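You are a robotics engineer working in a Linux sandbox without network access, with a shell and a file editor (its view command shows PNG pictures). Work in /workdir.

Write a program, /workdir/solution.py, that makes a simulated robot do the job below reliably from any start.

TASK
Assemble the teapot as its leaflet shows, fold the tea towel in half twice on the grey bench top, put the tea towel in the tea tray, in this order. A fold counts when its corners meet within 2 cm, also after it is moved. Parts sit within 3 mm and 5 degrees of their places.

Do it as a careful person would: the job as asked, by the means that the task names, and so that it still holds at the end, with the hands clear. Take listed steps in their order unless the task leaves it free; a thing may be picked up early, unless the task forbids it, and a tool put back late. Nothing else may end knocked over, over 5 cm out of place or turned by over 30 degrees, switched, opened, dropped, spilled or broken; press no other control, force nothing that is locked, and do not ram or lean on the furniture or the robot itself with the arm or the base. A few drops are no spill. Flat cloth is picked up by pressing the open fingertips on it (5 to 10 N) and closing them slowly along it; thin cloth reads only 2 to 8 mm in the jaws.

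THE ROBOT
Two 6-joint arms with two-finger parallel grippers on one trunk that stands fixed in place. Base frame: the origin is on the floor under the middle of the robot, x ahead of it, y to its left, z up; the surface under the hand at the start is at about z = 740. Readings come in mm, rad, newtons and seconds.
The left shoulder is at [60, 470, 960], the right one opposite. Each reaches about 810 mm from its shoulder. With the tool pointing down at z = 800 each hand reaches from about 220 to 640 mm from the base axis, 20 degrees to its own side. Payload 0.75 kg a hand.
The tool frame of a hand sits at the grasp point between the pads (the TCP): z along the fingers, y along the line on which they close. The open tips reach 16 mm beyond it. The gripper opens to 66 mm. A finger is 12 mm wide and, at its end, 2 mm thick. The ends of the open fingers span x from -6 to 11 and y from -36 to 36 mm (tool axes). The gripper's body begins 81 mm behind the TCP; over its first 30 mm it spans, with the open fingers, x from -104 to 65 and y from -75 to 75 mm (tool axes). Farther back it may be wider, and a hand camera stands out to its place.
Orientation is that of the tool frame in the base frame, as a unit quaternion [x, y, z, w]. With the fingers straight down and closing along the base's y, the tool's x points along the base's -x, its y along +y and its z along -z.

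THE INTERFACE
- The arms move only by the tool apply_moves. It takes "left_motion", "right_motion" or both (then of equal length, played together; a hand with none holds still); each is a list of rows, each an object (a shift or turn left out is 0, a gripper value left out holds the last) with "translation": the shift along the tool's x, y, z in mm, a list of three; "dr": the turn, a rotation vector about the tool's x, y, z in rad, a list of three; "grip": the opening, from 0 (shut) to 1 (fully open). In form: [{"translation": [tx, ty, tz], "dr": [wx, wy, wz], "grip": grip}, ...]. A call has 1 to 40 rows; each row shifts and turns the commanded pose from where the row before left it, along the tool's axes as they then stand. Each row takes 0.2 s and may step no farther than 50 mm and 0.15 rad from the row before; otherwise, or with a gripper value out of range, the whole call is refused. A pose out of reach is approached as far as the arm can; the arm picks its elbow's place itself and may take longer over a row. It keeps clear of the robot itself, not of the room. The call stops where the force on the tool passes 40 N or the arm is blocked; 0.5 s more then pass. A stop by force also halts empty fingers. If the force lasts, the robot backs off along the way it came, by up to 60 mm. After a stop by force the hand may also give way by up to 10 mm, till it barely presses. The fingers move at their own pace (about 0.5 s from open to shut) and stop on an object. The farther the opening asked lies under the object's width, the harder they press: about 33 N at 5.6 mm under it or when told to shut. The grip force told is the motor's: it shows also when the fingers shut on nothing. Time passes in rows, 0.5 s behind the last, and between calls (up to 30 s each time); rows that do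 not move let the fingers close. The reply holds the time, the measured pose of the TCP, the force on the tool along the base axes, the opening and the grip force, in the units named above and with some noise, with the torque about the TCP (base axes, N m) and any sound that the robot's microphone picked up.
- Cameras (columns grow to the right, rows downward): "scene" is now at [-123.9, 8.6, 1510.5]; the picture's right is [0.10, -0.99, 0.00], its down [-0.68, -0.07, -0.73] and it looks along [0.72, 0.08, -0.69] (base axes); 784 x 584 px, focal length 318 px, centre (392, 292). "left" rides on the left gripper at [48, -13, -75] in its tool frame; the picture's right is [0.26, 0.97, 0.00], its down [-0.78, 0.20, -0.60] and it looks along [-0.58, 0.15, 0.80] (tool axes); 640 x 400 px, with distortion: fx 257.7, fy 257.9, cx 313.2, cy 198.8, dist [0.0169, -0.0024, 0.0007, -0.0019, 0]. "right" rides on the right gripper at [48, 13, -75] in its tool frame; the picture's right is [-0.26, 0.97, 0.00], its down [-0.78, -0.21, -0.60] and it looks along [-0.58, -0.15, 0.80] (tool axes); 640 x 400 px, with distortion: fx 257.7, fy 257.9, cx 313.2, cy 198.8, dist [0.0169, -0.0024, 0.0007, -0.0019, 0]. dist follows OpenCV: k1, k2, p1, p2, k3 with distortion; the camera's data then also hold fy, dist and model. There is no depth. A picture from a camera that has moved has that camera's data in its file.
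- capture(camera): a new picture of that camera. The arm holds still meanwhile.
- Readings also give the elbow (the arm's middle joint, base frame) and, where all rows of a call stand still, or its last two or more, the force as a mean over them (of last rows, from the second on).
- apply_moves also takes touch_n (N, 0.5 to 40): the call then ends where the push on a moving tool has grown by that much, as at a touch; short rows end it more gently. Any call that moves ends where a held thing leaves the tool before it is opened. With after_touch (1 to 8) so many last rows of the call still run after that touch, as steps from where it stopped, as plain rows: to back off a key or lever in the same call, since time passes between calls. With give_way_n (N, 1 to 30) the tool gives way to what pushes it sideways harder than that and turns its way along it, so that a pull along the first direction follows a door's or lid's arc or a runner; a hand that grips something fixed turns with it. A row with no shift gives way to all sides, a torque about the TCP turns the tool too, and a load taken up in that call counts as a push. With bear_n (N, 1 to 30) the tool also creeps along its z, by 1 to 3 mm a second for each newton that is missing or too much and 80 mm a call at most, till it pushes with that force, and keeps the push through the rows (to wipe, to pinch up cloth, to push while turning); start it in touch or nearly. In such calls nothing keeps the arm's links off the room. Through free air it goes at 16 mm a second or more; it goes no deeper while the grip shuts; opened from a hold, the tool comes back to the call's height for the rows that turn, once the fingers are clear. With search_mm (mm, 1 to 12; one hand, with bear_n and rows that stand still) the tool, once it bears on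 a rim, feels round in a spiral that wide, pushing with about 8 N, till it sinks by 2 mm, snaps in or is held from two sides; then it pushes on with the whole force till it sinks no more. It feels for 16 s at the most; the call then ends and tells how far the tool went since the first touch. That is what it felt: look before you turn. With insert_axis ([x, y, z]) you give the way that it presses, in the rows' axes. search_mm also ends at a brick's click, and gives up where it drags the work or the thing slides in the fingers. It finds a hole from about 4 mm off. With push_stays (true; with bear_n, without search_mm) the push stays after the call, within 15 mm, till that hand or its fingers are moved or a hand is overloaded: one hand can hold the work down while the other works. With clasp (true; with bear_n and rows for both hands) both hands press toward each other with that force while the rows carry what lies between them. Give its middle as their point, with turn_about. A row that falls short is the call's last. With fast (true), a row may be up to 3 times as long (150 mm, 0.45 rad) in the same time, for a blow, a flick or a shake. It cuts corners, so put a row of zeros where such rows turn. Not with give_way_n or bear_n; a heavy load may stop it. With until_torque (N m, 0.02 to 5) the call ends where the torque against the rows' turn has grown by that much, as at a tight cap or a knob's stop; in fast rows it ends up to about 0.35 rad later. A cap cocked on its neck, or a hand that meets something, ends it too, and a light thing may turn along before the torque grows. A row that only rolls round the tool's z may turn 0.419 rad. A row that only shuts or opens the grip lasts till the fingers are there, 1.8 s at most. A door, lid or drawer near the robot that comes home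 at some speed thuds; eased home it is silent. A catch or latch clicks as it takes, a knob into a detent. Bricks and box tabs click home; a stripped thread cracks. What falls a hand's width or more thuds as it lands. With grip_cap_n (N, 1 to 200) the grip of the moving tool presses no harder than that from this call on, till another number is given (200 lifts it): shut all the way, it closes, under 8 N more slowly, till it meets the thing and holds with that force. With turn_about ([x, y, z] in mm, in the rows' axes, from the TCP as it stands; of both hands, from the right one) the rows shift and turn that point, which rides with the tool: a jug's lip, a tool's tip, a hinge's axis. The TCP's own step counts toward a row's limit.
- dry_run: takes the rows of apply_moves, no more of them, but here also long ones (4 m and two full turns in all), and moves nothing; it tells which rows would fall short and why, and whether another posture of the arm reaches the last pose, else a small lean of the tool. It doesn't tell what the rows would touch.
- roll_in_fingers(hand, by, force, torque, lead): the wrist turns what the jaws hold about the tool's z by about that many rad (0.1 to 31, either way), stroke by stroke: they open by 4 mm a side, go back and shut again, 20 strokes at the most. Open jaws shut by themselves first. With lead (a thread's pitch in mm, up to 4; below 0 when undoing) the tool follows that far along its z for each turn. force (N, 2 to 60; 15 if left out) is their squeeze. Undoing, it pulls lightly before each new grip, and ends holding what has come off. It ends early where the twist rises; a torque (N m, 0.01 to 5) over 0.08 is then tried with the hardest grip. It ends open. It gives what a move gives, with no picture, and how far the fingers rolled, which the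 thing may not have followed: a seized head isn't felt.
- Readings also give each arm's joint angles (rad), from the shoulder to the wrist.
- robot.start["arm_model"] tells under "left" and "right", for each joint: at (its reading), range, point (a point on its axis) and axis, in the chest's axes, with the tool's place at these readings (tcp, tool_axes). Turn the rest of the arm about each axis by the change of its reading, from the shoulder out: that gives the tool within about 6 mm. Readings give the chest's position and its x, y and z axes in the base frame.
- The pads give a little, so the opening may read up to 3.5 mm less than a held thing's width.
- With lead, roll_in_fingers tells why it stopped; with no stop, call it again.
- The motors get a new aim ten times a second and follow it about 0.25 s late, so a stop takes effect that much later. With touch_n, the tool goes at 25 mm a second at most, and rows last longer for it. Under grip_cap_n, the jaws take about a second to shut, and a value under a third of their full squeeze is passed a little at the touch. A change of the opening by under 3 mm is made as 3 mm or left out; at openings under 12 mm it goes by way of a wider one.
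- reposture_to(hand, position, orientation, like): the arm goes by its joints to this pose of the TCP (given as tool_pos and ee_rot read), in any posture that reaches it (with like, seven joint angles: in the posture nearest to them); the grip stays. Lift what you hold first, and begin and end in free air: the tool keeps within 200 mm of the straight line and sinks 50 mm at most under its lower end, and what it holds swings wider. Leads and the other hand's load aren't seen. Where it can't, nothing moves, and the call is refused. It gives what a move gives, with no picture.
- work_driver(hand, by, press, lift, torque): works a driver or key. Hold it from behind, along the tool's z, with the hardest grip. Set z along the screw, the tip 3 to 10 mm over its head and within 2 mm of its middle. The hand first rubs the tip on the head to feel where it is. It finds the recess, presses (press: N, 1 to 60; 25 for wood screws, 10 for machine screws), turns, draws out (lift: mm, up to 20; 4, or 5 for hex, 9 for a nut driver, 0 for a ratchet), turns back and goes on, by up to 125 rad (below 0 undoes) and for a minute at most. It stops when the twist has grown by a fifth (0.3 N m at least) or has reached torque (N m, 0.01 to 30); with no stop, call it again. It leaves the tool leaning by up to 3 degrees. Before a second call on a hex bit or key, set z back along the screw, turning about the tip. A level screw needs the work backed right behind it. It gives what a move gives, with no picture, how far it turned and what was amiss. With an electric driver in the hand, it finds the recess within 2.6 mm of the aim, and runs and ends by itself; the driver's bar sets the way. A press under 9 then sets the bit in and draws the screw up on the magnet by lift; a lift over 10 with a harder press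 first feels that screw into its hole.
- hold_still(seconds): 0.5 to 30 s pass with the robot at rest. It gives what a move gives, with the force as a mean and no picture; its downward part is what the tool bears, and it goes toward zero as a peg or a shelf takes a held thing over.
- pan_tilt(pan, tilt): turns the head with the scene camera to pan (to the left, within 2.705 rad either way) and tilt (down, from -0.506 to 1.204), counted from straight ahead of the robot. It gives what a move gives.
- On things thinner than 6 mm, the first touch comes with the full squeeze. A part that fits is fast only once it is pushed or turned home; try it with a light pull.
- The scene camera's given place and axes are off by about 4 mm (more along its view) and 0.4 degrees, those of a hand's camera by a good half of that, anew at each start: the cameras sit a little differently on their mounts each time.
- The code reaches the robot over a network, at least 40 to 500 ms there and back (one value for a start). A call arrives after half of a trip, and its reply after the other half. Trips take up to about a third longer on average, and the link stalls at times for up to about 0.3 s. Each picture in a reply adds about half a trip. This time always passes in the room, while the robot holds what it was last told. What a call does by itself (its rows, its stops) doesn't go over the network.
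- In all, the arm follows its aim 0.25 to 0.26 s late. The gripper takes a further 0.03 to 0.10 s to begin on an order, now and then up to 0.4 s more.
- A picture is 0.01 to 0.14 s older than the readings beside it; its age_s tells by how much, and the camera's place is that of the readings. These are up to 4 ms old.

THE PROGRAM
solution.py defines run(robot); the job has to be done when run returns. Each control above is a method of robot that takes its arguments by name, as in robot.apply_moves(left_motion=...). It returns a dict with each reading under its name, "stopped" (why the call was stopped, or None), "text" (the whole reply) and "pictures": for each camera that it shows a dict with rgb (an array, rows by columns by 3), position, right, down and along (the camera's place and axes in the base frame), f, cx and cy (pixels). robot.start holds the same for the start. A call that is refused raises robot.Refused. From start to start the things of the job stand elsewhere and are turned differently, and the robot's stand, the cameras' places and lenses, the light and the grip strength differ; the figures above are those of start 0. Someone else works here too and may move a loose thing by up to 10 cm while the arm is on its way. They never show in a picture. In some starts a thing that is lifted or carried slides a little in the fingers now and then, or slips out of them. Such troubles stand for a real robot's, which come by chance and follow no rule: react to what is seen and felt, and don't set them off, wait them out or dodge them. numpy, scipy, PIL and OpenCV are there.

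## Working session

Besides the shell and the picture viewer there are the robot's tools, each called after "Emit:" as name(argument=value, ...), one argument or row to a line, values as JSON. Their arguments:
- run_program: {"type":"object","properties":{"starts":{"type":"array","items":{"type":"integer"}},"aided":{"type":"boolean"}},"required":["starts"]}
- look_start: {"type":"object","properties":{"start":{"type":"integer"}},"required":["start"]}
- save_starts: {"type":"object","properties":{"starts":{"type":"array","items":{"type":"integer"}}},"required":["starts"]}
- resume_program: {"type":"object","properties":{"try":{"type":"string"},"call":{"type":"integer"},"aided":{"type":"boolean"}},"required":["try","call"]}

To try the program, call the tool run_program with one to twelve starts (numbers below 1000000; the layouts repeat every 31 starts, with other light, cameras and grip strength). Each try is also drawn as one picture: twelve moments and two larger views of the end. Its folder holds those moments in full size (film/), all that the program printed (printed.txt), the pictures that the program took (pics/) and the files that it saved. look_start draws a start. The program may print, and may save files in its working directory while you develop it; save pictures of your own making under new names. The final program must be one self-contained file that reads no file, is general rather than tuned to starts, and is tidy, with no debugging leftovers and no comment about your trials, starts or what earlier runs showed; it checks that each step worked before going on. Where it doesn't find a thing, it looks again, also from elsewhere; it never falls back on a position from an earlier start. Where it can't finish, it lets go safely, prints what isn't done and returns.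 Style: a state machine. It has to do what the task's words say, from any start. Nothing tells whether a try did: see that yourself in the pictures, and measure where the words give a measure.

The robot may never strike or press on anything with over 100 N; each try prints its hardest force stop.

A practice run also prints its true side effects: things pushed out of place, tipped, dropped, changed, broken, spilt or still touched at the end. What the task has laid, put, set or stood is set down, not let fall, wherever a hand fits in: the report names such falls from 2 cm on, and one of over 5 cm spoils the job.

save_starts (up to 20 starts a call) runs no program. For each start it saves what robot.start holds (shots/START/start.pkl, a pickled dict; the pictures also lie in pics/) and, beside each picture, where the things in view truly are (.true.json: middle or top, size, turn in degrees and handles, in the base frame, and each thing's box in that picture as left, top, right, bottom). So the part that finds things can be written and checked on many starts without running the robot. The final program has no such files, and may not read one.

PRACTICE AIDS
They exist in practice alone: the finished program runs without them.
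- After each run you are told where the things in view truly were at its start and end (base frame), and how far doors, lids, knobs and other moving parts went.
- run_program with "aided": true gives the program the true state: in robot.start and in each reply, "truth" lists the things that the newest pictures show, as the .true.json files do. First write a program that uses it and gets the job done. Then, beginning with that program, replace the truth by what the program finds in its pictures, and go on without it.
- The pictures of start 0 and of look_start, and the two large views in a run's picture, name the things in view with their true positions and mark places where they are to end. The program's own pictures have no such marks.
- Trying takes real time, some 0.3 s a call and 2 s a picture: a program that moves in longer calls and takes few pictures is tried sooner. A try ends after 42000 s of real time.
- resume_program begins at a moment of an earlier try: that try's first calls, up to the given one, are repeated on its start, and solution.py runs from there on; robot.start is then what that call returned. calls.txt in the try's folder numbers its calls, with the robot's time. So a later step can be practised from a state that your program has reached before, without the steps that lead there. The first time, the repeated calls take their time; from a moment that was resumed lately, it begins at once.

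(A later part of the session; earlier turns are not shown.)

Emit:
run_program(
  starts=[233,234,235,236,237,238,240,217,218,219,220,221],
  aided=true,
)

```text
start 233: the program ran to its end; ended at 943 s after 500 calls; force stops 0; side effects: none; picture: runs/068_start233/film.png
truly, at the start (base frame, mm): teapot warmer base middle [522.0, 301.0, 746.0], turned -57.0 degrees; candle dish middle [621.0, -113.0, 746.0], turned -37.0 degrees; tealight middle [668.0, -352.0, 748.0], turned 43.0 degrees; warmer ring middle [605.0, 514.0, 762.0], turned -173.0 degrees; enamel teapot middle [309.0, 396.0, 786.0], turned -87.0 degrees; tea strainer middle [479.0, 461.0, 773.0], turned 159.0 degrees; teapot lid middle [595.0, -461.0, 756.0], turned 149.0 degrees; tea towel middle [391.0, -21.0, 741.0], its own corners [[244.0, -226.0, 741.0], [525.0, -227.0, 741.0], [531.0, 175.0, 741.0], [250.0, 176.0, 743.0]], 100% lying open; grey bench top top [550.0, 0.0, 740.0], turned -90.0 degrees; tray top [334.0, -352.0, 746.0], turned -98.0 degrees; tea tray middle [334.0, -352.0, 749.0], turned -98.0 degrees
truly, at the end (base frame, mm): teapot warmer base middle [522.0, 301.0, 746.0], turned -57.0 degrees; warmer ring middle [522.0, 302.0, 768.0], turned 161.0 degrees; enamel teapot middle [522.0, 303.0, 831.0], turned 180.0 degrees; tea strainer middle [522.0, 303.0, 855.0], turned 140.0 degrees; teapot lid middle [522.0, 303.0, 897.0], turned -117.0 degrees; tea towel middle [338.0, -347.0, 750.0], its own corners [[243.0, -264.0, 749.0], [249.0, -264.0, 747.0], [263.0, -275.0, 752.0], [251.0, -269.0, 750.0]], 27% lying open; grey bench top top [550.0, 0.0, 740.0], turned -90.0 degrees; tray top [334.0, -352.0, 746.0], turned -98.0 degrees
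go_to_part: the teapot is not where it was
All done.

start 234: the program ran to its end; ended at 1003 s after 490 calls; force stops 0; side effects: none; picture: runs/068_start234/film.png
truly, at the start (base frame, mm): teapot warmer base middle [611.0, 353.0, 746.0], turned 84.0 degrees; candle dish middle [737.0, -279.0, 746.0], turned -118.0 degrees; tealight middle [647.0, -98.0, 748.0], turned -150.0 degrees; warmer ring middle [574.0, 534.0, 762.0], turned -158.0 degrees; enamel teapot middle [326.0, 433.0, 786.0], turned -85.0 degrees; tea strainer middle [461.0, 518.0, 773.0], turned -95.0 degrees; teapot lid middle [647.0, -495.0, 756.0], turned -93.0 degrees; tea towel middle [435.0, 51.0, 741.0], its own corners [[286.0, -154.0, 742.0], [568.0, -156.0, 741.0], [577.0, 247.0, 741.0], [295.0, 249.0, 744.0]], 100% lying open; grey bench top top [600.0, 50.0, 740.0], turned -90.0 degrees; tray top [390.0, -284.0, 746.0], turned -84.0 degrees
truly, at the end (base frame, mm): teapot warmer base middle [612.0, 353.0, 746.0], turned 84.0 degrees; warmer ring middle [611.0, 353.0, 768.0], turned -179.0 degrees; enamel teapot middle [611.0, 353.0, 831.0], turned -166.0 degrees; tea strainer middle [612.0, 353.0, 855.0], turned -113.0 degrees; teapot lid middle [612.0, 353.0, 897.0], turned 14.0 degrees; tea towel middle [394.0, -279.0, 750.0], its own corners [[302.0, -206.0, 749.0], [307.0, -206.0, 747.0], [307.0, -204.0, 752.0], [302.0, -202.0, 750.0]], 27% lying open; grey bench top top [600.0, 50.0, 740.0], turned -90.0 degrees; tray top [390.0, -284.0, 746.0], turned -84.0 degrees
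All done.

start 235: the program ran to its end; ended at 969 s after 470 calls; force stops 0; side effects: none; picture: runs/068_start235/film.png
truly, at the start (base frame, mm): teapot warmer base middle [506.0, 309.0, 746.0], turned 39.0 degrees; candle dish middle [389.0, -526.0, 746.0], turned 17.0 degrees; tealight middle [650.0, -307.0, 748.0], turned 134.0 degrees; warmer ring middle [496.0, 531.0, 762.0], turned -19.0 degrees; enamel teapot middle [316.0, 357.0, 786.0], turned -101.0 degrees; tea strainer middle [355.0, 525.0, 773.0], turned 101.0 degrees; teapot lid middle [723.0, -214.0, 756.0], turned 25.0 degrees; tea towel middle [351.0, 12.0, 741.0], its own corners [[204.0, -194.0, 741.0], [486.0, -194.0, 741.0], [491.0, 208.0, 741.0], [210.0, 209.0, 744.0]], 100% lying open; grey bench top top [550.0, 0.0, 740.0], turned -90.0 degrees; tray top [369.0, -339.0, 746.0], turned -94.0 degrees; tea tray middle [369.0, -339.0, 749.0], turned -94.0 degrees
truly, at the end (base frame, mm): teapot warmer base middle [506.0, 309.0, 746.0], turned 39.0 degrees; warmer ring middle [507.0, 310.0, 768.0], turned -51.0 degrees; enamel teapot middle [507.0, 309.0, 831.0], turned -179.0 degrees; tea strainer middle [506.0, 309.0, 855.0], turned 71.0 degrees; teapot lid middle [507.0, 309.0, 897.0], turned 156.0 degrees; tea towel middle [363.0, -348.0, 750.0], its own corners [[264.0, -271.0, 748.0], [272.0, -270.0, 747.0], [282.0, -281.0, 752.0], [271.0, -277.0, 750.0]], 28% lying open; grey bench top top [550.0, 0.0, 740.0], turned -90.0 degrees; tray top [369.0, -339.0, 746.0], turned -94.0 degrees
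All done.

start 236: the program ran to its end; ended at 653 s after 328 calls; force stops 0; side effects: none; picture: runs/068_start236/film.png
truly, at the start (base frame, mm): teapot warmer base middle [499.0, 242.0, 746.0], turned -80.0 degrees; candle dish middle [614.0, -101.0, 746.0], turned -106.0 degrees; tealight middle [628.0, -295.0, 748.0], turned -111.0 degrees; warmer ring middle [637.0, 284.0, 762.0], turned 87.0 degrees; enamel teapot middle [319.0, 336.0, 786.0], turned -93.0 degrees; tea strainer middle [518.0, 369.0, 773.0], turned 123.0 degrees; teapot lid middle [753.0, -448.0, 756.0], turned 83.0 degrees; tea towel middle [435.0, -49.0, 741.0], its own corners [[286.0, -254.0, 742.0], [568.0, -256.0, 741.0], [577.0, 147.0, 741.0], [295.0, 149.0, 744.0]], 100% lying open; grey bench top top [600.0, -50.0, 740.0], turned -90.0 degrees; tray top [410.0, -398.0, 746.0], turned -109.0 degrees; tea tray middle [410.0, -398.0, 749.0], turned -109.0 degrees; notched panel middle [510.0, 975.0, 865.0], turned -90.0 degrees; bulb holder middle [310.0, 990.0, 752.0], turned -90.0 degrees; notched panel middle [510.0, 1025.0, 865.0], turned -90.0 degrees; clear panel middle [510.0, 1075.0, 865.0], turned 0.0 degrees
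truly, at the end (base frame, mm): teapot warmer base middle [499.0, 242.0, 746.0], turned -80.0 degrees; warmer ring middle [499.0, 241.0, 768.0], turned 36.0 degrees; enamel teapot middle [499.0, 242.0, 831.0], turned -179.0 degrees; tea strainer middle [503.0, 327.0, 767.0], turned 127.0 degrees; teapot lid middle [753.0, -448.0, 756.0], turned 83.0 degrees; tea towel middle [438.0, -48.0, 741.0], its own corners [[291.0, -252.0, 742.0], [571.0, -255.0, 741.0], [579.0, 148.0, 741.0], [299.0, 149.0, 744.0]], 100% lying open; grey bench top top [600.0, -50.0, 740.0], turned -90.0 degrees; tray top [410.0, -398.0, 746.0], turned -109.0 degrees; tea tray middle [410.0, -398.0, 749.0], turned -109.0 degrees
seat_part: stopped in row 11 (left hand): the held thing left the tool; the commanded pose is now the measured one
pick_part: the strainer is not in the fingers
look_for_parts: the strainer is not to be seen
look_for_parts: the strainer is not to be seen
look_for_parts: the strainer is not to be seen
look_for_parts: the strainer is not to be seen
look_for_parts: the strainer is not to be seen
go_to_part: no hand can stand the strainer up
look_for_parts: the strainer is not to be seen
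Not done: assemble the teapot; fold the tea towel; fold it again; put it in the tea tray

start 237: the program ran to its end; ended at 1164 s after 529 calls; force stops 0; side effects: none; picture: runs/068_start237/film.png
truly, at the start (base frame, mm): teapot warmer base middle [485.0, 288.0, 746.0], turned -86.0 degrees; candle dish middle [571.0, -536.0, 746.0], turned 150.0 degrees; tealight middle [604.0, -372.0, 748.0], turned 16.0 degrees; warmer ring middle [521.0, 502.0, 762.0], turned 143.0 degrees; enamel teapot middle [333.0, 326.0, 786.0], turned -85.0 degrees; tea strainer middle [612.0, 244.0, 773.0], turned 35.0 degrees; teapot lid middle [664.0, -139.0, 756.0], turned 142.0 degrees; tea towel middle [402.0, 4.0, 741.0], its own corners [[284.0, -219.0, 742.0], [563.0, -182.0, 741.0], [514.0, 218.0, 741.0], [236.0, 180.0, 743.0]], 100% lying open; grey bench top top [600.0, 0.0, 740.0], turned -90.0 degrees; tray top [380.0, -347.0, 746.0], turned -90.0 degrees; tea tray middle [380.0, -347.0, 749.0], turned -90.0 degrees
truly, at the end (base frame, mm): teapot warmer base middle [485.0, 288.0, 746.0], turned -86.0 degrees; warmer ring middle [485.0, 288.0, 768.0], turned 128.0 degrees; enamel teapot middle [486.0, 288.0, 831.0], turned -179.0 degrees; tea strainer middle [485.0, 289.0, 855.0], turned 34.0 degrees; teapot lid middle [484.0, 289.0, 897.0], turned -158.0 degrees; tea towel middle [377.0, -359.0, 750.0], its own corners [[277.0, -296.0, 749.0], [283.0, -295.0, 747.0], [283.0, -293.0, 751.0], [280.0, -291.0, 749.0]], 28% lying open; grey bench top top [600.0, 0.0, 740.0], turned -90.0 degrees; tray top [380.0, -347.0, 746.0], turned -90.0 degrees
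seat_part: stopped in row 11 (left hand): the held thing left the tool; the commanded pose is now the measured one
All done.

start 238: the program ran to its end; ended at 528 s after 201 calls; force stops 1, the hardest at 40 N; side effects: none; picture: runs/068_start238/film.png
truly, at the start (base frame, mm): teapot warmer base middle [476.0, 445.0, 746.0], turned -99.0 degrees; candle dish middle [668.0, -205.0, 746.0], turned 22.0 degrees; tealight middle [607.0, 69.0, 748.0], turned 16.0 degrees; warmer ring middle [620.0, 483.0, 762.0], turned -83.0 degrees; enamel teapot middle [326.0, 463.0, 786.0], turned -91.0 degrees; tea strainer middle [552.0, 617.0, 773.0], turned -90.0 degrees; teapot lid middle [630.0, -96.0, 756.0], turned 90.0 degrees; tea towel middle [398.0, 168.0, 741.0], its own corners [[251.0, -37.0, 741.0], [532.0, -38.0, 741.0], [538.0, 364.0, 741.0], [257.0, 365.0, 744.0]], 100% lying open; grey bench top top [600.0, 150.0, 740.0], turned -90.0 degrees; tray top [391.0, -238.0, 746.0], turned -76.0 degrees; tea tray middle [391.0, -238.0, 749.0], turned -76.0 degrees
truly, at the end (base frame, mm): teapot warmer base middle [476.0, 445.0, 746.0], turned -99.0 degrees; candle dish middle [475.0, 445.0, 753.0], turned 116.0 degrees; tealight middle [475.0, 446.0, 758.0], turned -26.0 degrees; warmer ring middle [620.0, 483.0, 762.0], turned -83.0 degrees; enamel teapot middle [326.0, 463.0, 786.0], turned -91.0 degrees; tea strainer middle [552.0, 617.0, 773.0], turned -90.0 degrees; teapot lid middle [630.0, -96.0, 756.0], turned 90.0 degrees; tea towel middle [398.0, 166.0, 741.0], its own corners [[254.0, -41.0, 742.0], [534.0, -38.0, 741.0], [537.0, 363.0, 741.0], [255.0, 361.0, 744.0]], 100% lying open; grey bench top top [600.0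, 150.0, 740.0], turned -90.0 degrees; tray top [391.0, -238.0, 746.0], turned -76.0 degrees
seat_part: stopped in row 1 (left hand): the force on the tool passed its limit at 40 N (the readings are from after the stop); the commanded pose is now the measured one
go_to_part: no hand can take the tealight to its place
go_to_part: no hand can take the tealight to its place
go_to_part: no hand can take the tealight to its place
go_to_part: no hand can take the tealight to its place
go_to_part: no hand can take the tealight to its place
go_to_part: no hand can take the tealight to its place
go_to_part: no hand can take the tealight to its place
Not done: assemble the teapot; fold the tea towel; fold it again; put it in the tea tray

start 240: the program ran to its end; ended at 607 s after 305 calls; force stops 0; side effects: none; picture: runs/068_start240/film.png
truly, at the start (base frame, mm): teapot warmer base middle [424.0, 310.0, 746.0], turned -90.0 degrees; candle dish middle [582.0, -335.0, 746.0], turned 115.0 degrees; tealight middle [579.0, -70.0, 748.0], turned 147.0 degrees; warmer ring middle [584.0, 316.0, 762.0], turned -6.0 degrees; enamel teapot middle [259.0, 318.0, 786.0], turned -95.0 degrees; tea strainer middle [342.0, 544.0, 773.0], turned 53.0 degrees; teapot lid middle [635.0, -236.0, 756.0], turned -71.0 degrees; tea towel middle [356.0, 18.0, 741.0], its own corners [[211.0, -189.0, 741.0], [492.0, -186.0, 741.0], [494.0, 216.0, 741.0], [213.0, 213.0, 743.0]], 100% lying open; grey bench top top [550.0, 0.0, 740.0], turned -90.0 degrees; tray top [362.0, -394.0, 746.0], turned -91.0 degrees; tea tray middle [362.0, -394.0, 749.0], turned -91.0 degrees; teapot leaflet middle [811.0, 149.0, 873.0], turned -91.0 degrees
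truly, at the end (base frame, mm): teapot warmer base middle [424.0, 310.0, 746.0], turned -90.0 degrees; warmer ring middle [427.0, 309.0, 771.0], turned -12.0 degrees; enamel teapot middle [431.0, 306.0, 834.0], turned 180.0 degrees; tea strainer middle [423.0, 309.0, 903.0], turned 13.0 degrees; teapot lid middle [635.0, -236.0, 756.0], turned -71.0 degrees; tea towel middle [356.0, 19.0, 741.0], its own corners [[213.0, -187.0, 742.0], [493.0, -184.0, 741.0], [493.0, 217.0, 741.0], [212.0, 212.0, 744.0]], 100% lying open; grey bench top top [550.0, 0.0, 740.0], turned -90.0 degrees; tray top [362.0, -394.0, 746.0], turned -91.0 degrees; tea tray middle [362.0, -394.0, 749.0], turned -91.0 degrees
go_to_part: the strainer is not where it was
look_for_parts: the strainer is not to be seen
look_for_parts: the strainer is not to be seen
look_for_parts: the strainer is not to be seen
look_for_parts: the strainer is not to be seen
look_for_parts: the strainer is not to be seen
look_for_parts: the strainer is not to be seen
Not done: assemble the teapot; fold the tea towel; fold it again; put it in the tea tray

start 217: the program ran to its end; ended at 912 s after 454 calls; force stops 0; side effects: none; picture: runs/068_start217/film.png
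truly, at the start (base frame, mm): teapot warmer base middle [519.0, 439.0, 746.0], turned -9.0 degrees; candle dish middle [668.0, -109.0, 746.0], turned -111.0 degrees; tealight middle [694.0, -316.0, 748.0], turned 129.0 degrees; warmer ring middle [609.0, 590.0, 762.0], turned -161.0 degrees; enamel teapot middle [327.0, 484.0, 786.0], turned -103.0 degrees; tea strainer middle [490.0, 689.0, 773.0], turned -99.0 degrees; teapot lid middle [632.0, 94.0, 756.0], turned 110.0 degrees; tea towel middle [435.0, 151.0, 741.0], its own corners [[286.0, -54.0, 742.0], [568.0, -56.0, 741.0], [577.0, 347.0, 741.0], [295.0, 349.0, 744.0]], 100% lying open; grey bench top top [600.0, 150.0, 740.0], turned -90.0 degrees; tray top [435.0, -213.0, 746.0], turned -91.0 degrees; teapot leaflet middle [791.0, 439.0, 873.0], turned -92.0 degrees
truly, at the end (base frame, mm): teapot warmer base middle [519.0, 439.0, 746.0], turned -9.0 degrees; warmer ring middle [519.0, 439.0, 768.0], turned -173.0 degrees; enamel teapot middle [519.0, 438.0, 831.0], turned -179.0 degrees; tea strainer middle [519.0, 439.0, 855.0], turned -130.0 degrees; teapot lid middle [519.0, 440.0, 897.0], turned 140.0 degrees; tea towel middle [439.0, -219.0, 750.0], its own corners [[343.0, -151.0, 749.0], [349.0, -151.0, 747.0], [346.0, -150.0, 751.0], [345.0, -149.0, 749.0]], 27% lying open; grey bench top top [600.0, 150.0, 740.0], turned -90.0 degrees; tray top [435.0, -213.0, 746.0], turned -91.0 degrees
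All done.

start 218: the program ran to its end; ended at 1085 s after 505 calls; force stops 0; side effects: none; picture: runs/068_start218/film.png
truly, at the start (base frame, mm): teapot warmer base middle [440.0, 484.0, 746.0], turned 91.0 degrees; candle dish middle [704.0, -196.0, 746.0], turned 91.0 degrees; tealight middle [575.0, -112.0, 748.0], turned -114.0 degrees; warmer ring middle [598.0, 688.0, 762.0], turned -119.0 degrees; enamel teapot middle [276.0, 475.0, 786.0], turned -88.0 degrees; tea strainer middle [570.0, 430.0, 773.0], turned 113.0 degrees; teapot lid middle [651.0, -344.0, 756.0], turned 175.0 degrees; tea towel middle [385.0, 151.0, 741.0], its own corners [[236.0, -54.0, 742.0], [518.0, -56.0, 741.0], [527.0, 347.0, 741.0], [245.0, 349.0, 744.0]], 100% lying open; grey bench top top [550.0, 150.0, 740.0], turned -90.0 degrees; tray top [362.0, -237.0, 746.0], turned -95.0 degrees; tea tray middle [362.0, -237.0, 749.0], turned -95.0 degrees; teapot leaflet middle [736.0, 253.0, 873.0], turned -89.0 degrees
truly, at the end (base frame, mm): teapot warmer base middle [440.0, 484.0, 746.0], turned 91.0 degrees; warmer ring middle [439.0, 485.0, 768.0], turned -151.0 degrees; enamel teapot middle [440.0, 484.0, 831.0], turned 179.0 degrees; tea strainer middle [440.0, 484.0, 855.0], turned -1.0 degrees; teapot lid middle [440.0, 484.0, 897.0], turned -68.0 degrees; tea towel middle [363.0, -239.0, 750.0], its own corners [[268.0, -161.0, 748.0], [271.0, -160.0, 747.0], [287.0, -168.0, 753.0], [274.0, -164.0, 750.0]], 27% lying open; grey bench top top [550.0, 150.0, 740.0], turned -90.0 degrees; tray top [362.0, -237.0, 746.0], turned -95.0 degrees
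All done.

start 219: the program ran to its end; ended at 975 s after 490 calls; force stops 0; side effects: none; picture: runs/068_start219/film.png
truly, at the start (base frame, mm): teapot warmer base middle [484.0, 341.0, 746.0], turned -87.0 degrees; candle dish middle [630.0, 104.0, 746.0], turned -5.0 degrees; tealight middle [766.0, -421.0, 748.0], turned 40.0 degrees; warmer ring middle [597.0, 519.0, 762.0], turned -150.0 degrees; enamel teapot middle [317.0, 376.0, 786.0], turned -82.0 degrees; tea strainer middle [444.0, 470.0, 773.0], turned -109.0 degrees; teapot lid middle [704.0, -249.0, 756.0], turned 31.0 degrees; tea towel middle [386.0, 44.0, 741.0], its own corners [[237.0, -160.0, 741.0], [518.0, -163.0, 741.0], [528.0, 239.0, 741.0], [247.0, 242.0, 744.0]], 100% lying open; grey bench top top [600.0, 50.0, 740.0], turned -90.0 degrees; tray top [397.0, -298.0, 746.0], turned -93.0 degrees
truly, at the end (base frame, mm): teapot warmer base middle [484.0, 341.0, 746.0], turned -87.0 degrees; warmer ring middle [484.0, 342.0, 768.0], turned -169.0 degrees; enamel teapot middle [484.0, 342.0, 831.0], turned 180.0 degrees; tea strainer middle [484.0, 342.0, 855.0], turned -83.0 degrees; teapot lid middle [485.0, 343.0, 897.0], turned 117.0 degrees; tea towel middle [396.0, -298.0, 750.0], its own corners [[297.0, -229.0, 749.0], [303.0, -226.0, 747.0], [309.0, -231.0, 752.0], [305.0, -229.0, 750.0]], 26% lying open; grey bench top top [600.0, 50.0, 740.0], turned -90.0 degrees; tray top [397.0, -298.0, 746.0], turned -93.0 degrees
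go_to_part: the teapot is not where it was
All done.

start 220: the program ran to its end; ended at 994 s after 507 calls; force stops 0; side effects: none; picture: runs/068_start220/film.png
truly, at the start (base frame, mm): teapot warmer base middle [469.0, 262.0, 746.0], turned -93.0 degrees; candle dish middle [584.0, -47.0, 746.0], turned 97.0 degrees; tealight middle [566.0, -428.0, 748.0], turned -140.0 degrees; warmer ring middle [552.0, 451.0, 762.0], turned 77.0 degrees; enamel teapot middle [294.0, 294.0, 786.0], turned -110.0 degrees; tea strainer middle [593.0, 237.0, 773.0], turned 23.0 degrees; teapot lid middle [448.0, -572.0, 756.0], turned 2.0 degrees; tea towel middle [402.0, -69.0, 741.0], its own corners [[241.0, -263.0, 741.0], [521.0, -284.0, 741.0], [556.0, 117.0, 741.0], [276.0, 137.0, 743.0]], 100% lying open; grey bench top top [550.0, -50.0, 740.0], turned -90.0 degrees; tray top [339.0, -379.0, 746.0], turned -92.0 degrees; tea tray middle [339.0, -379.0, 749.0], turned -92.0 degrees
truly, at the end (base frame, mm): teapot warmer base middle [469.0, 262.0, 746.0], turned -93.0 degrees; warmer ring middle [469.0, 262.0, 768.0], turned 52.0 degrees; enamel teapot middle [469.0, 262.0, 831.0], turned -180.0 degrees; tea strainer middle [469.0, 263.0, 855.0], turned 20.0 degrees; teapot lid middle [470.0, 263.0, 897.0], turned 115.0 degrees; tea towel middle [343.0, -377.0, 750.0], its own corners [[250.0, -309.0, 748.0], [254.0, -308.0, 747.0], [250.0, -305.0, 752.0], [249.0, -305.0, 750.0]], 28% lying open; grey bench top top [550.0, -50.0, 740.0], turned -90.0 degrees; tray top [339.0, -379.0, 746.0], turned -92.0 degrees; tea tray middle [339.0, -379.0, 749.0], turned -92.0 degrees; notched panel middle [460.0, 975.0, 865.0], turned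 -90.0 degrees
go_to_part: the lid is not where it was
All done.

start 221: the program ran to its end; ended at 418 s after 160 calls; force stops 1, the hardest at 40 N; side effects: none; picture: runs/068_start221/film.png
truly, at the start (base frame, mm): teapot warmer base middle [432.0, 190.0, 746.0], turned -89.0 degrees; candle dish middle [567.0, -164.0, 746.0], turned 29.0 degrees; tealight middle [715.0, -225.0, 748.0], turned 146.0 degrees; warmer ring middle [574.0, 328.0, 762.0], turned -117.0 degrees; enamel teapot middle [272.0, 297.0, 786.0], turned -99.0 degrees; tea strainer middle [425.0, 456.0, 773.0], turned 54.0 degrees; teapot lid middle [606.0, -516.0, 756.0], turned 13.0 degrees; tea towel middle [353.0, -102.0, 741.0], its own corners [[182.0, -288.0, 741.0], [462.0, -322.0, 741.0], [516.0, 77.0, 741.0], [237.0, 110.0, 744.0]], 100% lying open; grey bench top top [550.0, -100.0, 740.0], turned -90.0 degrees; tray top [334.0, -459.0, 746.0], turned -93.0 degrees; tea tray middle [334.0, -459.0, 749.0], turned -93.0 degrees
truly, at the end (base frame, mm): teapot warmer base middle [432.0, 190.0, 746.0], turned -89.0 degrees; candle dish middle [432.0, 190.0, 753.0], turned 90.0 degrees; tealight middle [715.0, -225.0, 748.0], turned 146.0 degrees; warmer ring middle [574.0, 328.0, 762.0], turned -117.0 degrees; enamel teapot middle [272.0, 297.0, 786.0], turned -99.0 degrees; tea strainer middle [425.0, 456.0, 773.0], turned 54.0 degrees; teapot lid middle [606.0, -516.0, 756.0], turned 13.0 degrees; tea towel middle [354.0, -99.0, 741.0], its own corners [[182.0, -283.0, 742.0], [460.0, -321.0, 741.0], [518.0, 78.0, 741.0], [239.0, 113.0, 743.0]], 100% lying open; grey bench top top [550.0, -100.0, 740.0], turned -90.0 degrees; tray top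 [334.0, -459.0, 746.0], turned -93.0 degrees; tea tray middle [334.0, -459.0, 749.0], turned -93.0 degrees; notched panel middle [460.0, 925.0, 865.0], turned -90.0 degrees; bulb holder middle [260.0, 940.0, 752.0], turned -90.0 degrees; notched panel middle [460.0, 975.0, 865.0], turned -90.0 degrees
seat_part: stopped in row 2 (left hand): the force on the tool passed its limit at 40 N (the readings are from after the stop); the commanded pose is now the measured one
go_to_part: no hand can take the candle dish to its place
go_to_part: no hand can take the candle dish to its place
go_to_part: no hand can take the candle dish to its place
go_to_part: no hand can take the candle dish to its place
go_to_part: no hand can take the candle dish to its place
go_to_part: no hand can take the candle dish to its place
go_to_part: no hand can take the candle dish to its place
Not done: assemble the teapot; fold the tea towel; fold it again; put it in the tea tray
```

```bash
cd /workdir && cat src/75_assembly.py src/60_grasp.py
```

```text
# ---------------------------------------------------------------- assembling the teapot

class Assembly:
    """Puts the teapot together on its base, part by part."""

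    def __init__(self, worker):
        self.worker, self.bench = worker, worker.bench
        self.built = [BASE]
        self.part = DISH            # the part in hand, or about to be taken
        self.arm = None             # the arm that handles it
        self.axes = None            # the tool's axes for taking it and for putting it down
        self.seen = None            # the last sighting of it from close by
        self.hold = None            # its foot and axes in the tool frame
        self.goal = None            # where it is to stand, unless that is its seat

    @property
    def builder(self):
        return min(self.worker.arms, key=lambda arm: length(arm.shoulder - self.bench.feet[BASE]))

    @property
    def seat(self):
        fit = FITS[self.part]
        # The play in the seat is used to keep the stack over the middle of the base.
        socket, base = self.bench.feet[fit.socket if fit.socket in self.built else BASE], self.bench.feet[BASE]
        off = at_height(socket - base, 0)
        return at_height(socket - off * min(0.8 / (length(off) + 1e-6), 1), base[2] + fit.seat)

    @property
    def landmark(self):
        """The part by which the stack is best recognised."""
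        return [part for part in self.built if part.radius > 40][-1]

    def sighting(self, view, part, reach, screens=None):
        poses = self.bench.poses
        return Sighting(view, part, poses[part], {**poses, **(screens or {})}).search(reach)

    def shift_stack(self, foot):
        shift = at_height(foot - self.bench.feet[self.landmark], 0)
        self.bench.feet.update({part: self.bench.feet[part] + shift for part in self.built})

    def look_for(self, scene, part):
        """The part as the scene camera shows it: near its last place, or else anywhere on the bench."""
        seen = self.sighting(scene, part, 3).refine()
        if seen.merit < GOOD_MATCH:
            seen = scan(scene, part, self.bench.feet[part][2] if part in self.built else BENCH)
        dbg("around", part.name, seen.merit, seen.foot, seen.tilt / DEG, bearing(seen.axes[:, 2]) / DEG, dbg_true(part))  #DBG
        if seen.merit < GOOD_MATCH:
            raise StepFailed(f"the {part.name} is not to be seen")
        return seen

    def find_stack(self, scene):
        self.shift_stack(self.look_for(scene, self.landmark).foot)
        self.bench.handle = handle_bearing(scene, self.bench.feet[TEAPOT])

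    def find_standing(self, scene, part):
        seen = self.look_for(scene, part)
        if length(seen.foot - self.seat) > 20:
            seen = Sighting(scene, part, (self.bench.on_top(seen.foot), UPRIGHT)).search(3).refine()
        self.bench.note(part, seen.foot, seen.axes)

    def find_fallen(self, scene):
        """Find the strainer, the one part that is tall enough to tip over and roll away."""
        spot = self.bench.find_stray(scene, self.worker.first_scene, STRAINER)
        seen = likeliest(scene, STRAINER, [(pose, 1) for pose in fallen_poses(spot, 24)], 5, 40, self.bench.poses)
        dbg("fallen", seen.merit, seen.foot, seen.tilt / DEG, bearing(seen.axes[:, 2]) / DEG, dbg_true(STRAINER))  #DBG
        self.bench.note(STRAINER, seen.foot, seen.axes)

    def look_around(self, scene):
        """Find the loose parts and the stack anew."""
        for part in PARTS[len(self.built):]:
            if part is not STRAINER:
                self.find_standing(scene, part)
        self.find_stack(scene)
        if STRAINER not in self.built:
            try:
                self.find_standing(scene, STRAINER)
            except StepFailed:
                self.find_fallen(scene)

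    def check_complete(self, scene):
        self.find_stack(scene)
        if length(self.look_for(scene, LID).foot - self.bench.feet[LID]) > 12:
            raise StepFailed("the lid is not on the teapot")

    def holds(self, arm, start, end, onto):
        """The cost and the tool axes at both ends for taking the part from one place to another."""
        part, bench = self.part, self.bench
        around, beside = bench.obstacles(part, *(onto if start[2] > BENCH + 4 else [])), bench.obstacles(part, *onto)
        best = np.inf, None, None
        for lean in LEANS:
            if 2 * lean / DEG > best[0]:
                break
            across = bench.handle + np.array([90, -90]) * DEG if part is TEAPOT else None
            cost, pick = best_hold(arm, part, start, lean, around, across)
            if pick is not None:
                # With handle and spout in line with the robot, the teapot leaves most room beside it.
                favourite = -arm.sign * 90 * DEG if part is TEAPOT else None
                more, place = best_hold(arm, part, end, lean, beside, favourite=favourite)
                if cost + more < best[0]:
                    best = cost + more, pick, place
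        return best

    def hemmed_in(self, part):
        """Whether the teapot, once it stands on the warmer, would leave the hand little room at this part."""
        foot, base = self.bench.feet[part], self.bench.feet[BASE]
        teapot = [base + FITS[TEAPOT].seat * UP + surface(TEAPOT, handle) for handle in (0, np.pi)]
        obstacles = np.concatenate([self.bench.obstacles(part, TEAPOT), *teapot])
        return length(foot - base) < 220 and all(best_hold(self.builder, part, foot, lean, obstacles)[0] > 35
                                                 for lean in LEANS)

    def handy_spots(self):
        """Free spots for the part, those that suit the builder first."""
        spots = [spot for spot in self.bench.open_spots(80, self.part)
                 if abs(spot[1]) < 250 and length(spot - self.bench.feet[BASE]) > 230]
        return sorted(spots, key=lambda spot: abs(length((spot - self.builder.shoulder)[:2]) - 520) + 0.1 * spot[0])

    def plan(self):
        """Choose the part, the arm and the hold: straight to the seat, or else to a spot that suits the builder."""
        due = PARTS[len(self.built)]
        self.part = next(filter(self.hemmed_in, (STRAINER, LID)), due) if due is TEAPOT else due
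        if self.part in self.bench.fallen:
            return self.plan_righting()
        self.arm, self.goal, foot, cost = self.builder, None, self.bench.feet[self.part], np.inf
        if self.part is due:
            cost, *self.axes = self.holds(self.arm, foot, self.seat, self.built)
            if cost < 100 or length(foot - self.seat) < 20 and cost < np.inf:
                return
        giver = min(self.worker.arms, key=lambda arm: length(arm.shoulder - foot))
        for spot in self.handy_spots():
            first, *axes = self.holds(giver, foot, spot, [])
            if first < cost and self.holds(self.builder, spot, self.seat, self.built)[0] < min(cost, 120):
                self.arm, self.goal, self.axes = giver, spot, axes
                return
        if cost == np.inf:
            raise StepFailed(f"no hand can take the {self.part.name} to its place")

    def plan_righting(self):
        """Choose a hold on the fallen strainer that leans toward its foot, so that a turn of the wrist stands it up.

        Where there is none, the strainer is first laid down on a better spot.
        """
        pose, obstacles, holds = self.bench.poses[STRAINER], self.bench.obstacles(STRAINER), []
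        for arm, way, lean, roll in product(self.worker.arms, (1, -1), np.arange(-45, 61, 5) * DEG,
                                            np.arange(-40, 41, 20) * DEG):
            pick = rot(roll * pose[1][:, 2]) @ tool_axes(bearing(-way * pose[1][:, 2]), way * lean)
            cost = hold_cost(arm, STRAINER, collar_grasp(pose, pick), obstacles) + 100 * (lean < 0)
            if cost < np.inf:
                holds.append((cost + (abs(lean - FALLEN / 2) + abs(roll)) / DEG, arm, pick, way, lean))
        holds.sort(key=lambda hold: hold[0])
        for (_, arm, pick, way, lean), spot in product(holds, self.handy_spots()[:25]):
            turn = np.clip(lean + 45 * DEG, 60 * DEG, FALLEN) if lean >= 0 else 0
            for aside in (0, 30, -30, 60, -60, 90, -90) if turn or way > 0 else (135, -135, 105, -105, 75, -75):
                place = tool_axes(bearing(spot - arm.shoulder) + aside * DEG, way * (lean - turn))
                landing = on_edge(spot, place @ pick.T @ pose[1])
                if hold_cost(arm, STRAINER, collar_grasp(landing, place), obstacles) < 20:
                    self.arm, self.goal, self.axes = arm, spot, [pick, place]
                    return
        raise StepFailed("no hand can stand the strainer up")

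    def unseated_poses(self):
        """The ways in which the part may rest on the rim of its seat: level, or with one side sunk in."""
        depth = min(FITS[self.part].depth, 9)
        angle = depth / (2 * self.part.section[1, 0])
        return [(self.seat + depth * UP, UPRIGHT),
                *((self.seat + depth / 2 * UP, rot(angle * direction(k * 45 * DEG))) for k in range(8))]

    def find_part(self, reach):
        """The part as the hand's camera sees it, where it should be."""
        (foot, axes), view = self.bench.poses[self.part], self.worker.hand_view(self.arm)
        middle, guesses = foot + self.part.height / 2 * axes[:, 2], [((foot, UPRIGHT), 1)]
        if self.part in self.bench.fallen:
            guesses = [(pose, 1) for pose in fallen_poses(self.bench.on_top(middle), 60)]
        elif length((foot - self.seat)[:2]) < 20:
            guesses = [((self.seat, UPRIGHT), 1)] + [(pose, 0.9) for pose in self.unseated_poses()]
        seen = likeliest(view, self.part, guesses, reach, 25, self.bench.poses)
        dbg("seen", self.part.name, seen.merit, seen.foot, seen.tilt / DEG, bearing(seen.axes[:, 2]) / DEG, dbg_true(self.part))  #DBG
        if seen.merit < (FAIR_MATCH if length(seen.middle - middle) < 8 else GOOD_MATCH):
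            raise StepFailed(f"the {self.part.name} is not where it was")
        self.bench.note(self.part, seen.foot, seen.axes)
        self.seen = seen

    def holding(self):
        return self.hold is not None and self.arm.opening > max(FITS[self.part].width - 6, 1.0)

    def over_seat(self):
        """Whether the hand is where a part that left it would have dropped onto its seat."""
        point, axes = self.arm.pose
        return self.hold is not None and length((point + axes @ self.hold[0] - self.seat)[:2]) < 15

    def check_hold(self):
        """See that the part is in the fingers, and how far it has slid or swung in them."""
        if not self.holding():
            raise StepFailed(f"the {self.part.name} is not in the fingers")
        view = self.worker.hand_view(self.arm)
        seen, axes = as_held(view, self.part, self.hold), view.tool[1]
        dbg("hold", self.part.name, self.arm.opening, seen.merit, seen.foot, seen.tilt / DEG, (seen.foot - view.tool[0]) @ axes - self.hold[0], dbg_true(self.part))  #DBG
        if seen.merit > FAIR_MATCH:
            self.hold = (seen.foot - view.tool[0]) @ axes, axes.T @ seen.axes
        return seen

    def approach(self):
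        """Look at the part from close by; returns whether it lies the way that the hold was planned for."""
        worker, arm, part = self.worker, self.arm, self.part
        dbg("plan", part.name, arm.side, self.goal, [(round(bearing(-a[:, 0]) / DEG), round(np.arcsin(-a[2, 0]) / DEG)) for a in self.axes])  #DBG
        worker.park(*(other for other in worker.arms if other is not arm))
        worker.grip([arm], MAX_OPENING, grip_cap_n=FITS[part].squeeze)
        pose = self.bench.poses[part]
        worker.travel(arm, vantage(self.grasp(pose)))
        self.find_part(30)
        return part not in self.bench.fallen or length(self.seen.axes[:, 2] - pose[1][:, 2]) < 8 * DEG

    def grasp(self, pose):
        """The hand's pose on the part in this pose. The fingertips stay above the rim of the seat."""
        fit, (foot, axes) = FITS[self.part], pose
        if self.part in self.bench.fallen:
            return collar_grasp(pose, self.axes[0])
        if length((foot - self.seat)[:2]) < 20:
            foot = at_height(foot, max(foot[2], self.seat[2] + fit.depth + 1.5 - fit.tips))
        return grasp_pose(self.arm, self.part, foot + fit.tips * (axes[:, 2] - UP), self.axes[0])

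    def pick(self):
        worker, arm, seen, fit = self.worker, self.arm, self.seen, FITS[self.part]
        grasp = self.grasp((seen.foot, seen.axes))
        worker.grip([arm], fit.gap)
        worker.move(arm, raised(grasp, 25), raised(grasp, 15), step=12)
        worker.settle(arm, raised(grasp, 14), 1.5, 4)
        worker.settle(arm, grasp, 1.2, 4)
        worker.grip([arm], *np.linspace(fit.gap, fit.width, 4)[1:], 0, grip_cap_n=fit.squeeze)
        point, axes = arm.pose
        foot, axis = (seen.foot - point) @ axes, seen.axes[:, 2] @ axes
        squared = rot(np.cross(axis, unit(axis * [1, 0, 1])))   # The jaws centre the part and square it up.
        self.hold = np.array([foot[0], -arm.sign * fit.aside, foot[2]]), squared @ axes.T @ seen.axes
        worker.shift(arm, (14 + fit.depth * (seen.foot[2] > BENCH + 4)) * UP, step=6)
        self.check_hold()

    def holding_at(self, foot):
        """The pose that has the held part upright on this point; the fallen strainer rocks upright by itself."""
        axes = self.axes[1]
        if self.part in self.bench.fallen:
            foot = on_edge(foot, axes @ self.hold[1])[0]
        else:
            axes = rot(np.cross(axes @ self.hold[1][:, 2], UP)) @ axes
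        return foot - axes @ self.hold[0], axes

    def carry_to(self, pose):
        load = self.hold[0] + surface(self.part, self.bench.handle) @ self.hold[1].T
        self.worker.travel(self.arm, pose, self.part, load, step=20)

    def carry(self):
        """Take the part over its seat, and see on the way whether the stack still stands where it did."""
        arm, fit = self.arm, FITS[self.part]
        above = raised(self.holding_at(self.seat), fit.depth + 20)
        back, aside = unit(at_height(above[1][:, 0], 0)), above[1][:, 1]
        obstacles = self.bench.obstacles(self.part)
        shifts = [30 * back + 30 * UP, 150 * back, 110 * aside + 40 * UP, -110 * aside + 40 * UP, 200 * back + 80 * UP]
        for shift in shifts[self.part is TEAPOT:]:
            pose = above[0] + shift, above[1]
            if arm.reaches(pose) and room(arm, pose, arm.opening, obstacles) > 15:
                self.carry_to(pose)
                held = self.check_hold()
                seen = self.sighting(held.view, self.landmark, 30, {self.part: (held.foot, held.axes)}).refine()
                dbg("stack?", seen.merit, seen.share, seen.foot - self.bench.feet[self.landmark])  #DBG
                if seen.merit > 0.35:
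                    if length(seen.foot - self.bench.feet[self.landmark]) > 3 or fit.socket is BASE:
                        self.shift_stack(seen.foot)
                    self.carry_to(raised(self.holding_at(self.seat), fit.depth + 20))
                    return
        raise StepFailed(f"the {self.landmark.name} is not where it was")

    def release(self, foot):
        worker, arm, fit = self.worker, self.arm, FITS[self.part]
        worker.grip([arm], fit.width + 4, min(fit.width + 14, MAX_OPENING))
        self.bench.note(self.part, foot, arm.pose[1] @ self.hold[1])
        self.hold = None
        if self.part is TEAPOT:
            self.bench.handle += bearing(self.axes[1][:, 0]) - bearing(self.axes[0][:, 0])
        point, axes = arm.pose
        worker.shift(arm, 25 * UP, step=6)
        worker.grip([arm], MAX_OPENING)
        worker.move(arm, vantage((point + fit.aside * (0.5 * UP - arm.sign * axes[:, 1]), axes)))

    def set_down(self):
        """Stand the part on the spot from which it is to be taken anew."""
        self.carry_to(raised(self.holding_at(self.goal), 18))
        self.check_hold()
        with suppress(StepFailed):      # A stop this low means that the part already rests on something.
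            self.worker.move(self.arm, self.holding_at(self.goal), step=4)
        self.release(self.goal)

    def put_back(self):
        """Stand the held part on the free spot that is nearest to where it came from."""
        bench, lean = self.bench, np.arcsin(-self.axes[1][2, 0])
        headings = [bearing(-self.axes[0][:, 0])] if self.part is TEAPOT else None
        spots = bench.open_spots(self.part.radius + 40, self.part)
        for spot in sorted(spots, key=lambda spot: length(spot - bench.feet[self.part])):
            axes = best_hold(self.arm, self.part, spot, lean, bench.obstacles(self.part), headings)[1]
            if axes is not None:
                self.goal, self.axes[1] = spot, axes
                return self.set_down()
        raise StepFailed(f"there is no spot to put the {self.part.name} down")

    def insert(self):
        """Lower the part as far as the fingers may follow; if it rests on the rim, circle until it finds the mouth."""
        worker, arm, fit = self.worker, self.arm, FITS[self.part]
        for radius in (1.5, 3.0):
            self.check_hold()
            point, axes = home = self.holding_at(self.seat)
            lowest = max(self.seat[2] + fit.depth - tips_of(home)[2] + 6 * abs(axes[2, 0]), 0)
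            inside = max(fit.depth - 7, lowest)
            worker.settle(arm, raised(home, fit.depth + 3), 1.0, 5)
            worker.move(arm, raised(home, inside), step=2)
            dbg("lowered", arm.pose[0] - home[0] - inside * UP, inside, arm.force)  #DBG
            if arm.pose[0][2] - point[2] > inside + 2:
                worker.follow({arm: [(point + radius * min(4 - 4 * t, 1) * direction(6 * np.pi * t) + inside * UP, axes)
                                     for t in np.linspace(0, 1, 22)]})
                dbg("circled", arm.pose[0] - home[0] - inside * UP, arm.force)  #DBG
            if arm.pose[0][2] - point[2] < inside + 2.5:
                if inside > lowest:
                    worker.move(arm, raised(home, lowest), step=5)
                return self.release(self.seat)
            if radius > 2 and arm.pose[0][2] - point[2] < 14:
                return self.release(self.seat)
            worker.move(arm, raised(home, fit.depth + 8), step=4)
        raise StepFailed(f"the {self.part.name} does not go into its seat")

    def check_seat(self):
        """Whether the part was seen to sit level in its seat; if so, it counts as built."""
        part, seen = self.part, self.seen
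        if length(seen.foot - self.seat) > 20:
            return False
        if self.landmark is BASE:
            base = self.sighting(seen.view, BASE, 8).refine()
            if base.merit > GOOD_MATCH:
                self.shift_stack(base.foot)
        dbg("SEATED", part.name, seen.merit, seen.foot - self.seat, seen.tilt / DEG, dbg_true(part), dbg_true(FITS[part].socket))  #DBG
        if seen.tilt > 2.5 * DEG or abs(seen.foot[2] - self.seat[2]) > 2 or length(seen.foot - self.seat) > 5:
            return False
        self.bench.feet[part] = at_height(seen.foot, self.seat[2])
        self.built.append(part)
        return True
# ---------------------------------------------------------------- holding the parts

# tips: height of the fingertips' lower corners on the part; aside: their distance from its axis;
# width: what they close on; gap: their opening beforehand; squeeze: their force in N;
# seat: height of its foot in the finished teapot; depth: how far it sinks in there; socket: the part that takes it.
Fit = namedtuple("Fit", "tips aside width gap squeeze seat depth socket")
FITS = {DISH: Fit(2.0, 0, 48.0, 64, 25, 6.0, 5, BASE),
        TEALIGHT: Fit(4.0, 0, 38.0, 54, 20, 10.0, 9, DISH),
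        RING: Fit(27.0, 47.3, 3.4, 26, 25, 6.0, 7, BASE),
        TEAPOT: Fit(81.0, 0, 57.8, 66, 200, 45.0, 6, RING),
        STRAINER: Fit(53.0, 0, 58.0, 66, 20, 82.0, 55, TEAPOT),
        LID: Fit(16.0, 0, 17.4, 40, 20, 141.0, 8, STRAINER)}
LEANS = np.array([*range(0, 51, 5), 53, 56, 59, 62]) * DEG


def grasp_pose(arm, part, foot, axes):
    fit = FITS[part]
    return tips_at(foot + (fit.tips + 6 * abs(axes[2, 0])) * UP + arm.sign * fit.aside * axes[:, 1], axes)


def collar_grasp(pose, axes):
    """The hand's pose with its jaws round the collar of the strainer, whichever way that lies."""
    return tips_at(pose[0] + 61 * pose[1][:, 2] + 9 * axes[:, 2], axes)


def on_edge(spot, axes):
    """The pose of the tilted strainer with the edge of its foot on a spot."""
    return spot + STRAINER.section[1, 0] * length(axes[:2, 2]) * UP, axes


def vantage(pose):
    """The pose from which the hand's camera sees well what the hand would hold at the given pose."""
    point, axes = pose
    return point + at_height(-45 * axes[:, 2], 50) + 20 * unit(at_height(axes[:, 0], 0)), axes


def hold_cost(arm, part, pose, obstacles):
    """How awkward it is to hold a part in this pose; infinite if it will not do."""
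    poses = pose, vantage(pose), raised(pose, FITS[part].depth + 20)
    body, fingers = (pose[0][2] - BENCH + (boxes * pose[1][2]).min(1).sum(1).min()
                     for boxes in (BODY_BOXES, hand_boxes(FITS[part].gap)))
    if body < 5 or fingers < -2 or not all(arm.reaches(each, margin=0.5) for each in poses):
        return np.inf
    gap = min(room(arm, each, FITS[part].gap, obstacles) for each in poses[:2])
    return 3 * max(20 - gap, 0) + 60 * (not all(map(arm.reaches, poses))) if gap > 4 else np.inf


def best_hold(arm, part, foot, lean, obstacles, headings=None, favourite=None):
    """The cost of the handiest hold on an upright part at a place, and its tool axes."""
    straight = bearing(foot - arm.shoulder) if favourite is None else favourite
    best = np.inf, None
    for heading in straight + np.arange(-135, 136, 15) * DEG if headings is None else headings:
        pose = grasp_pose(arm, part, foot, tool_axes(heading, lean))
        cost = (abs(lean) + 0.2 * abs(wrap(heading - straight))) / DEG + hold_cost(arm, part, pose, obstacles)
        if cost < best[0]:
            best = cost, pose[1]
    return best
```

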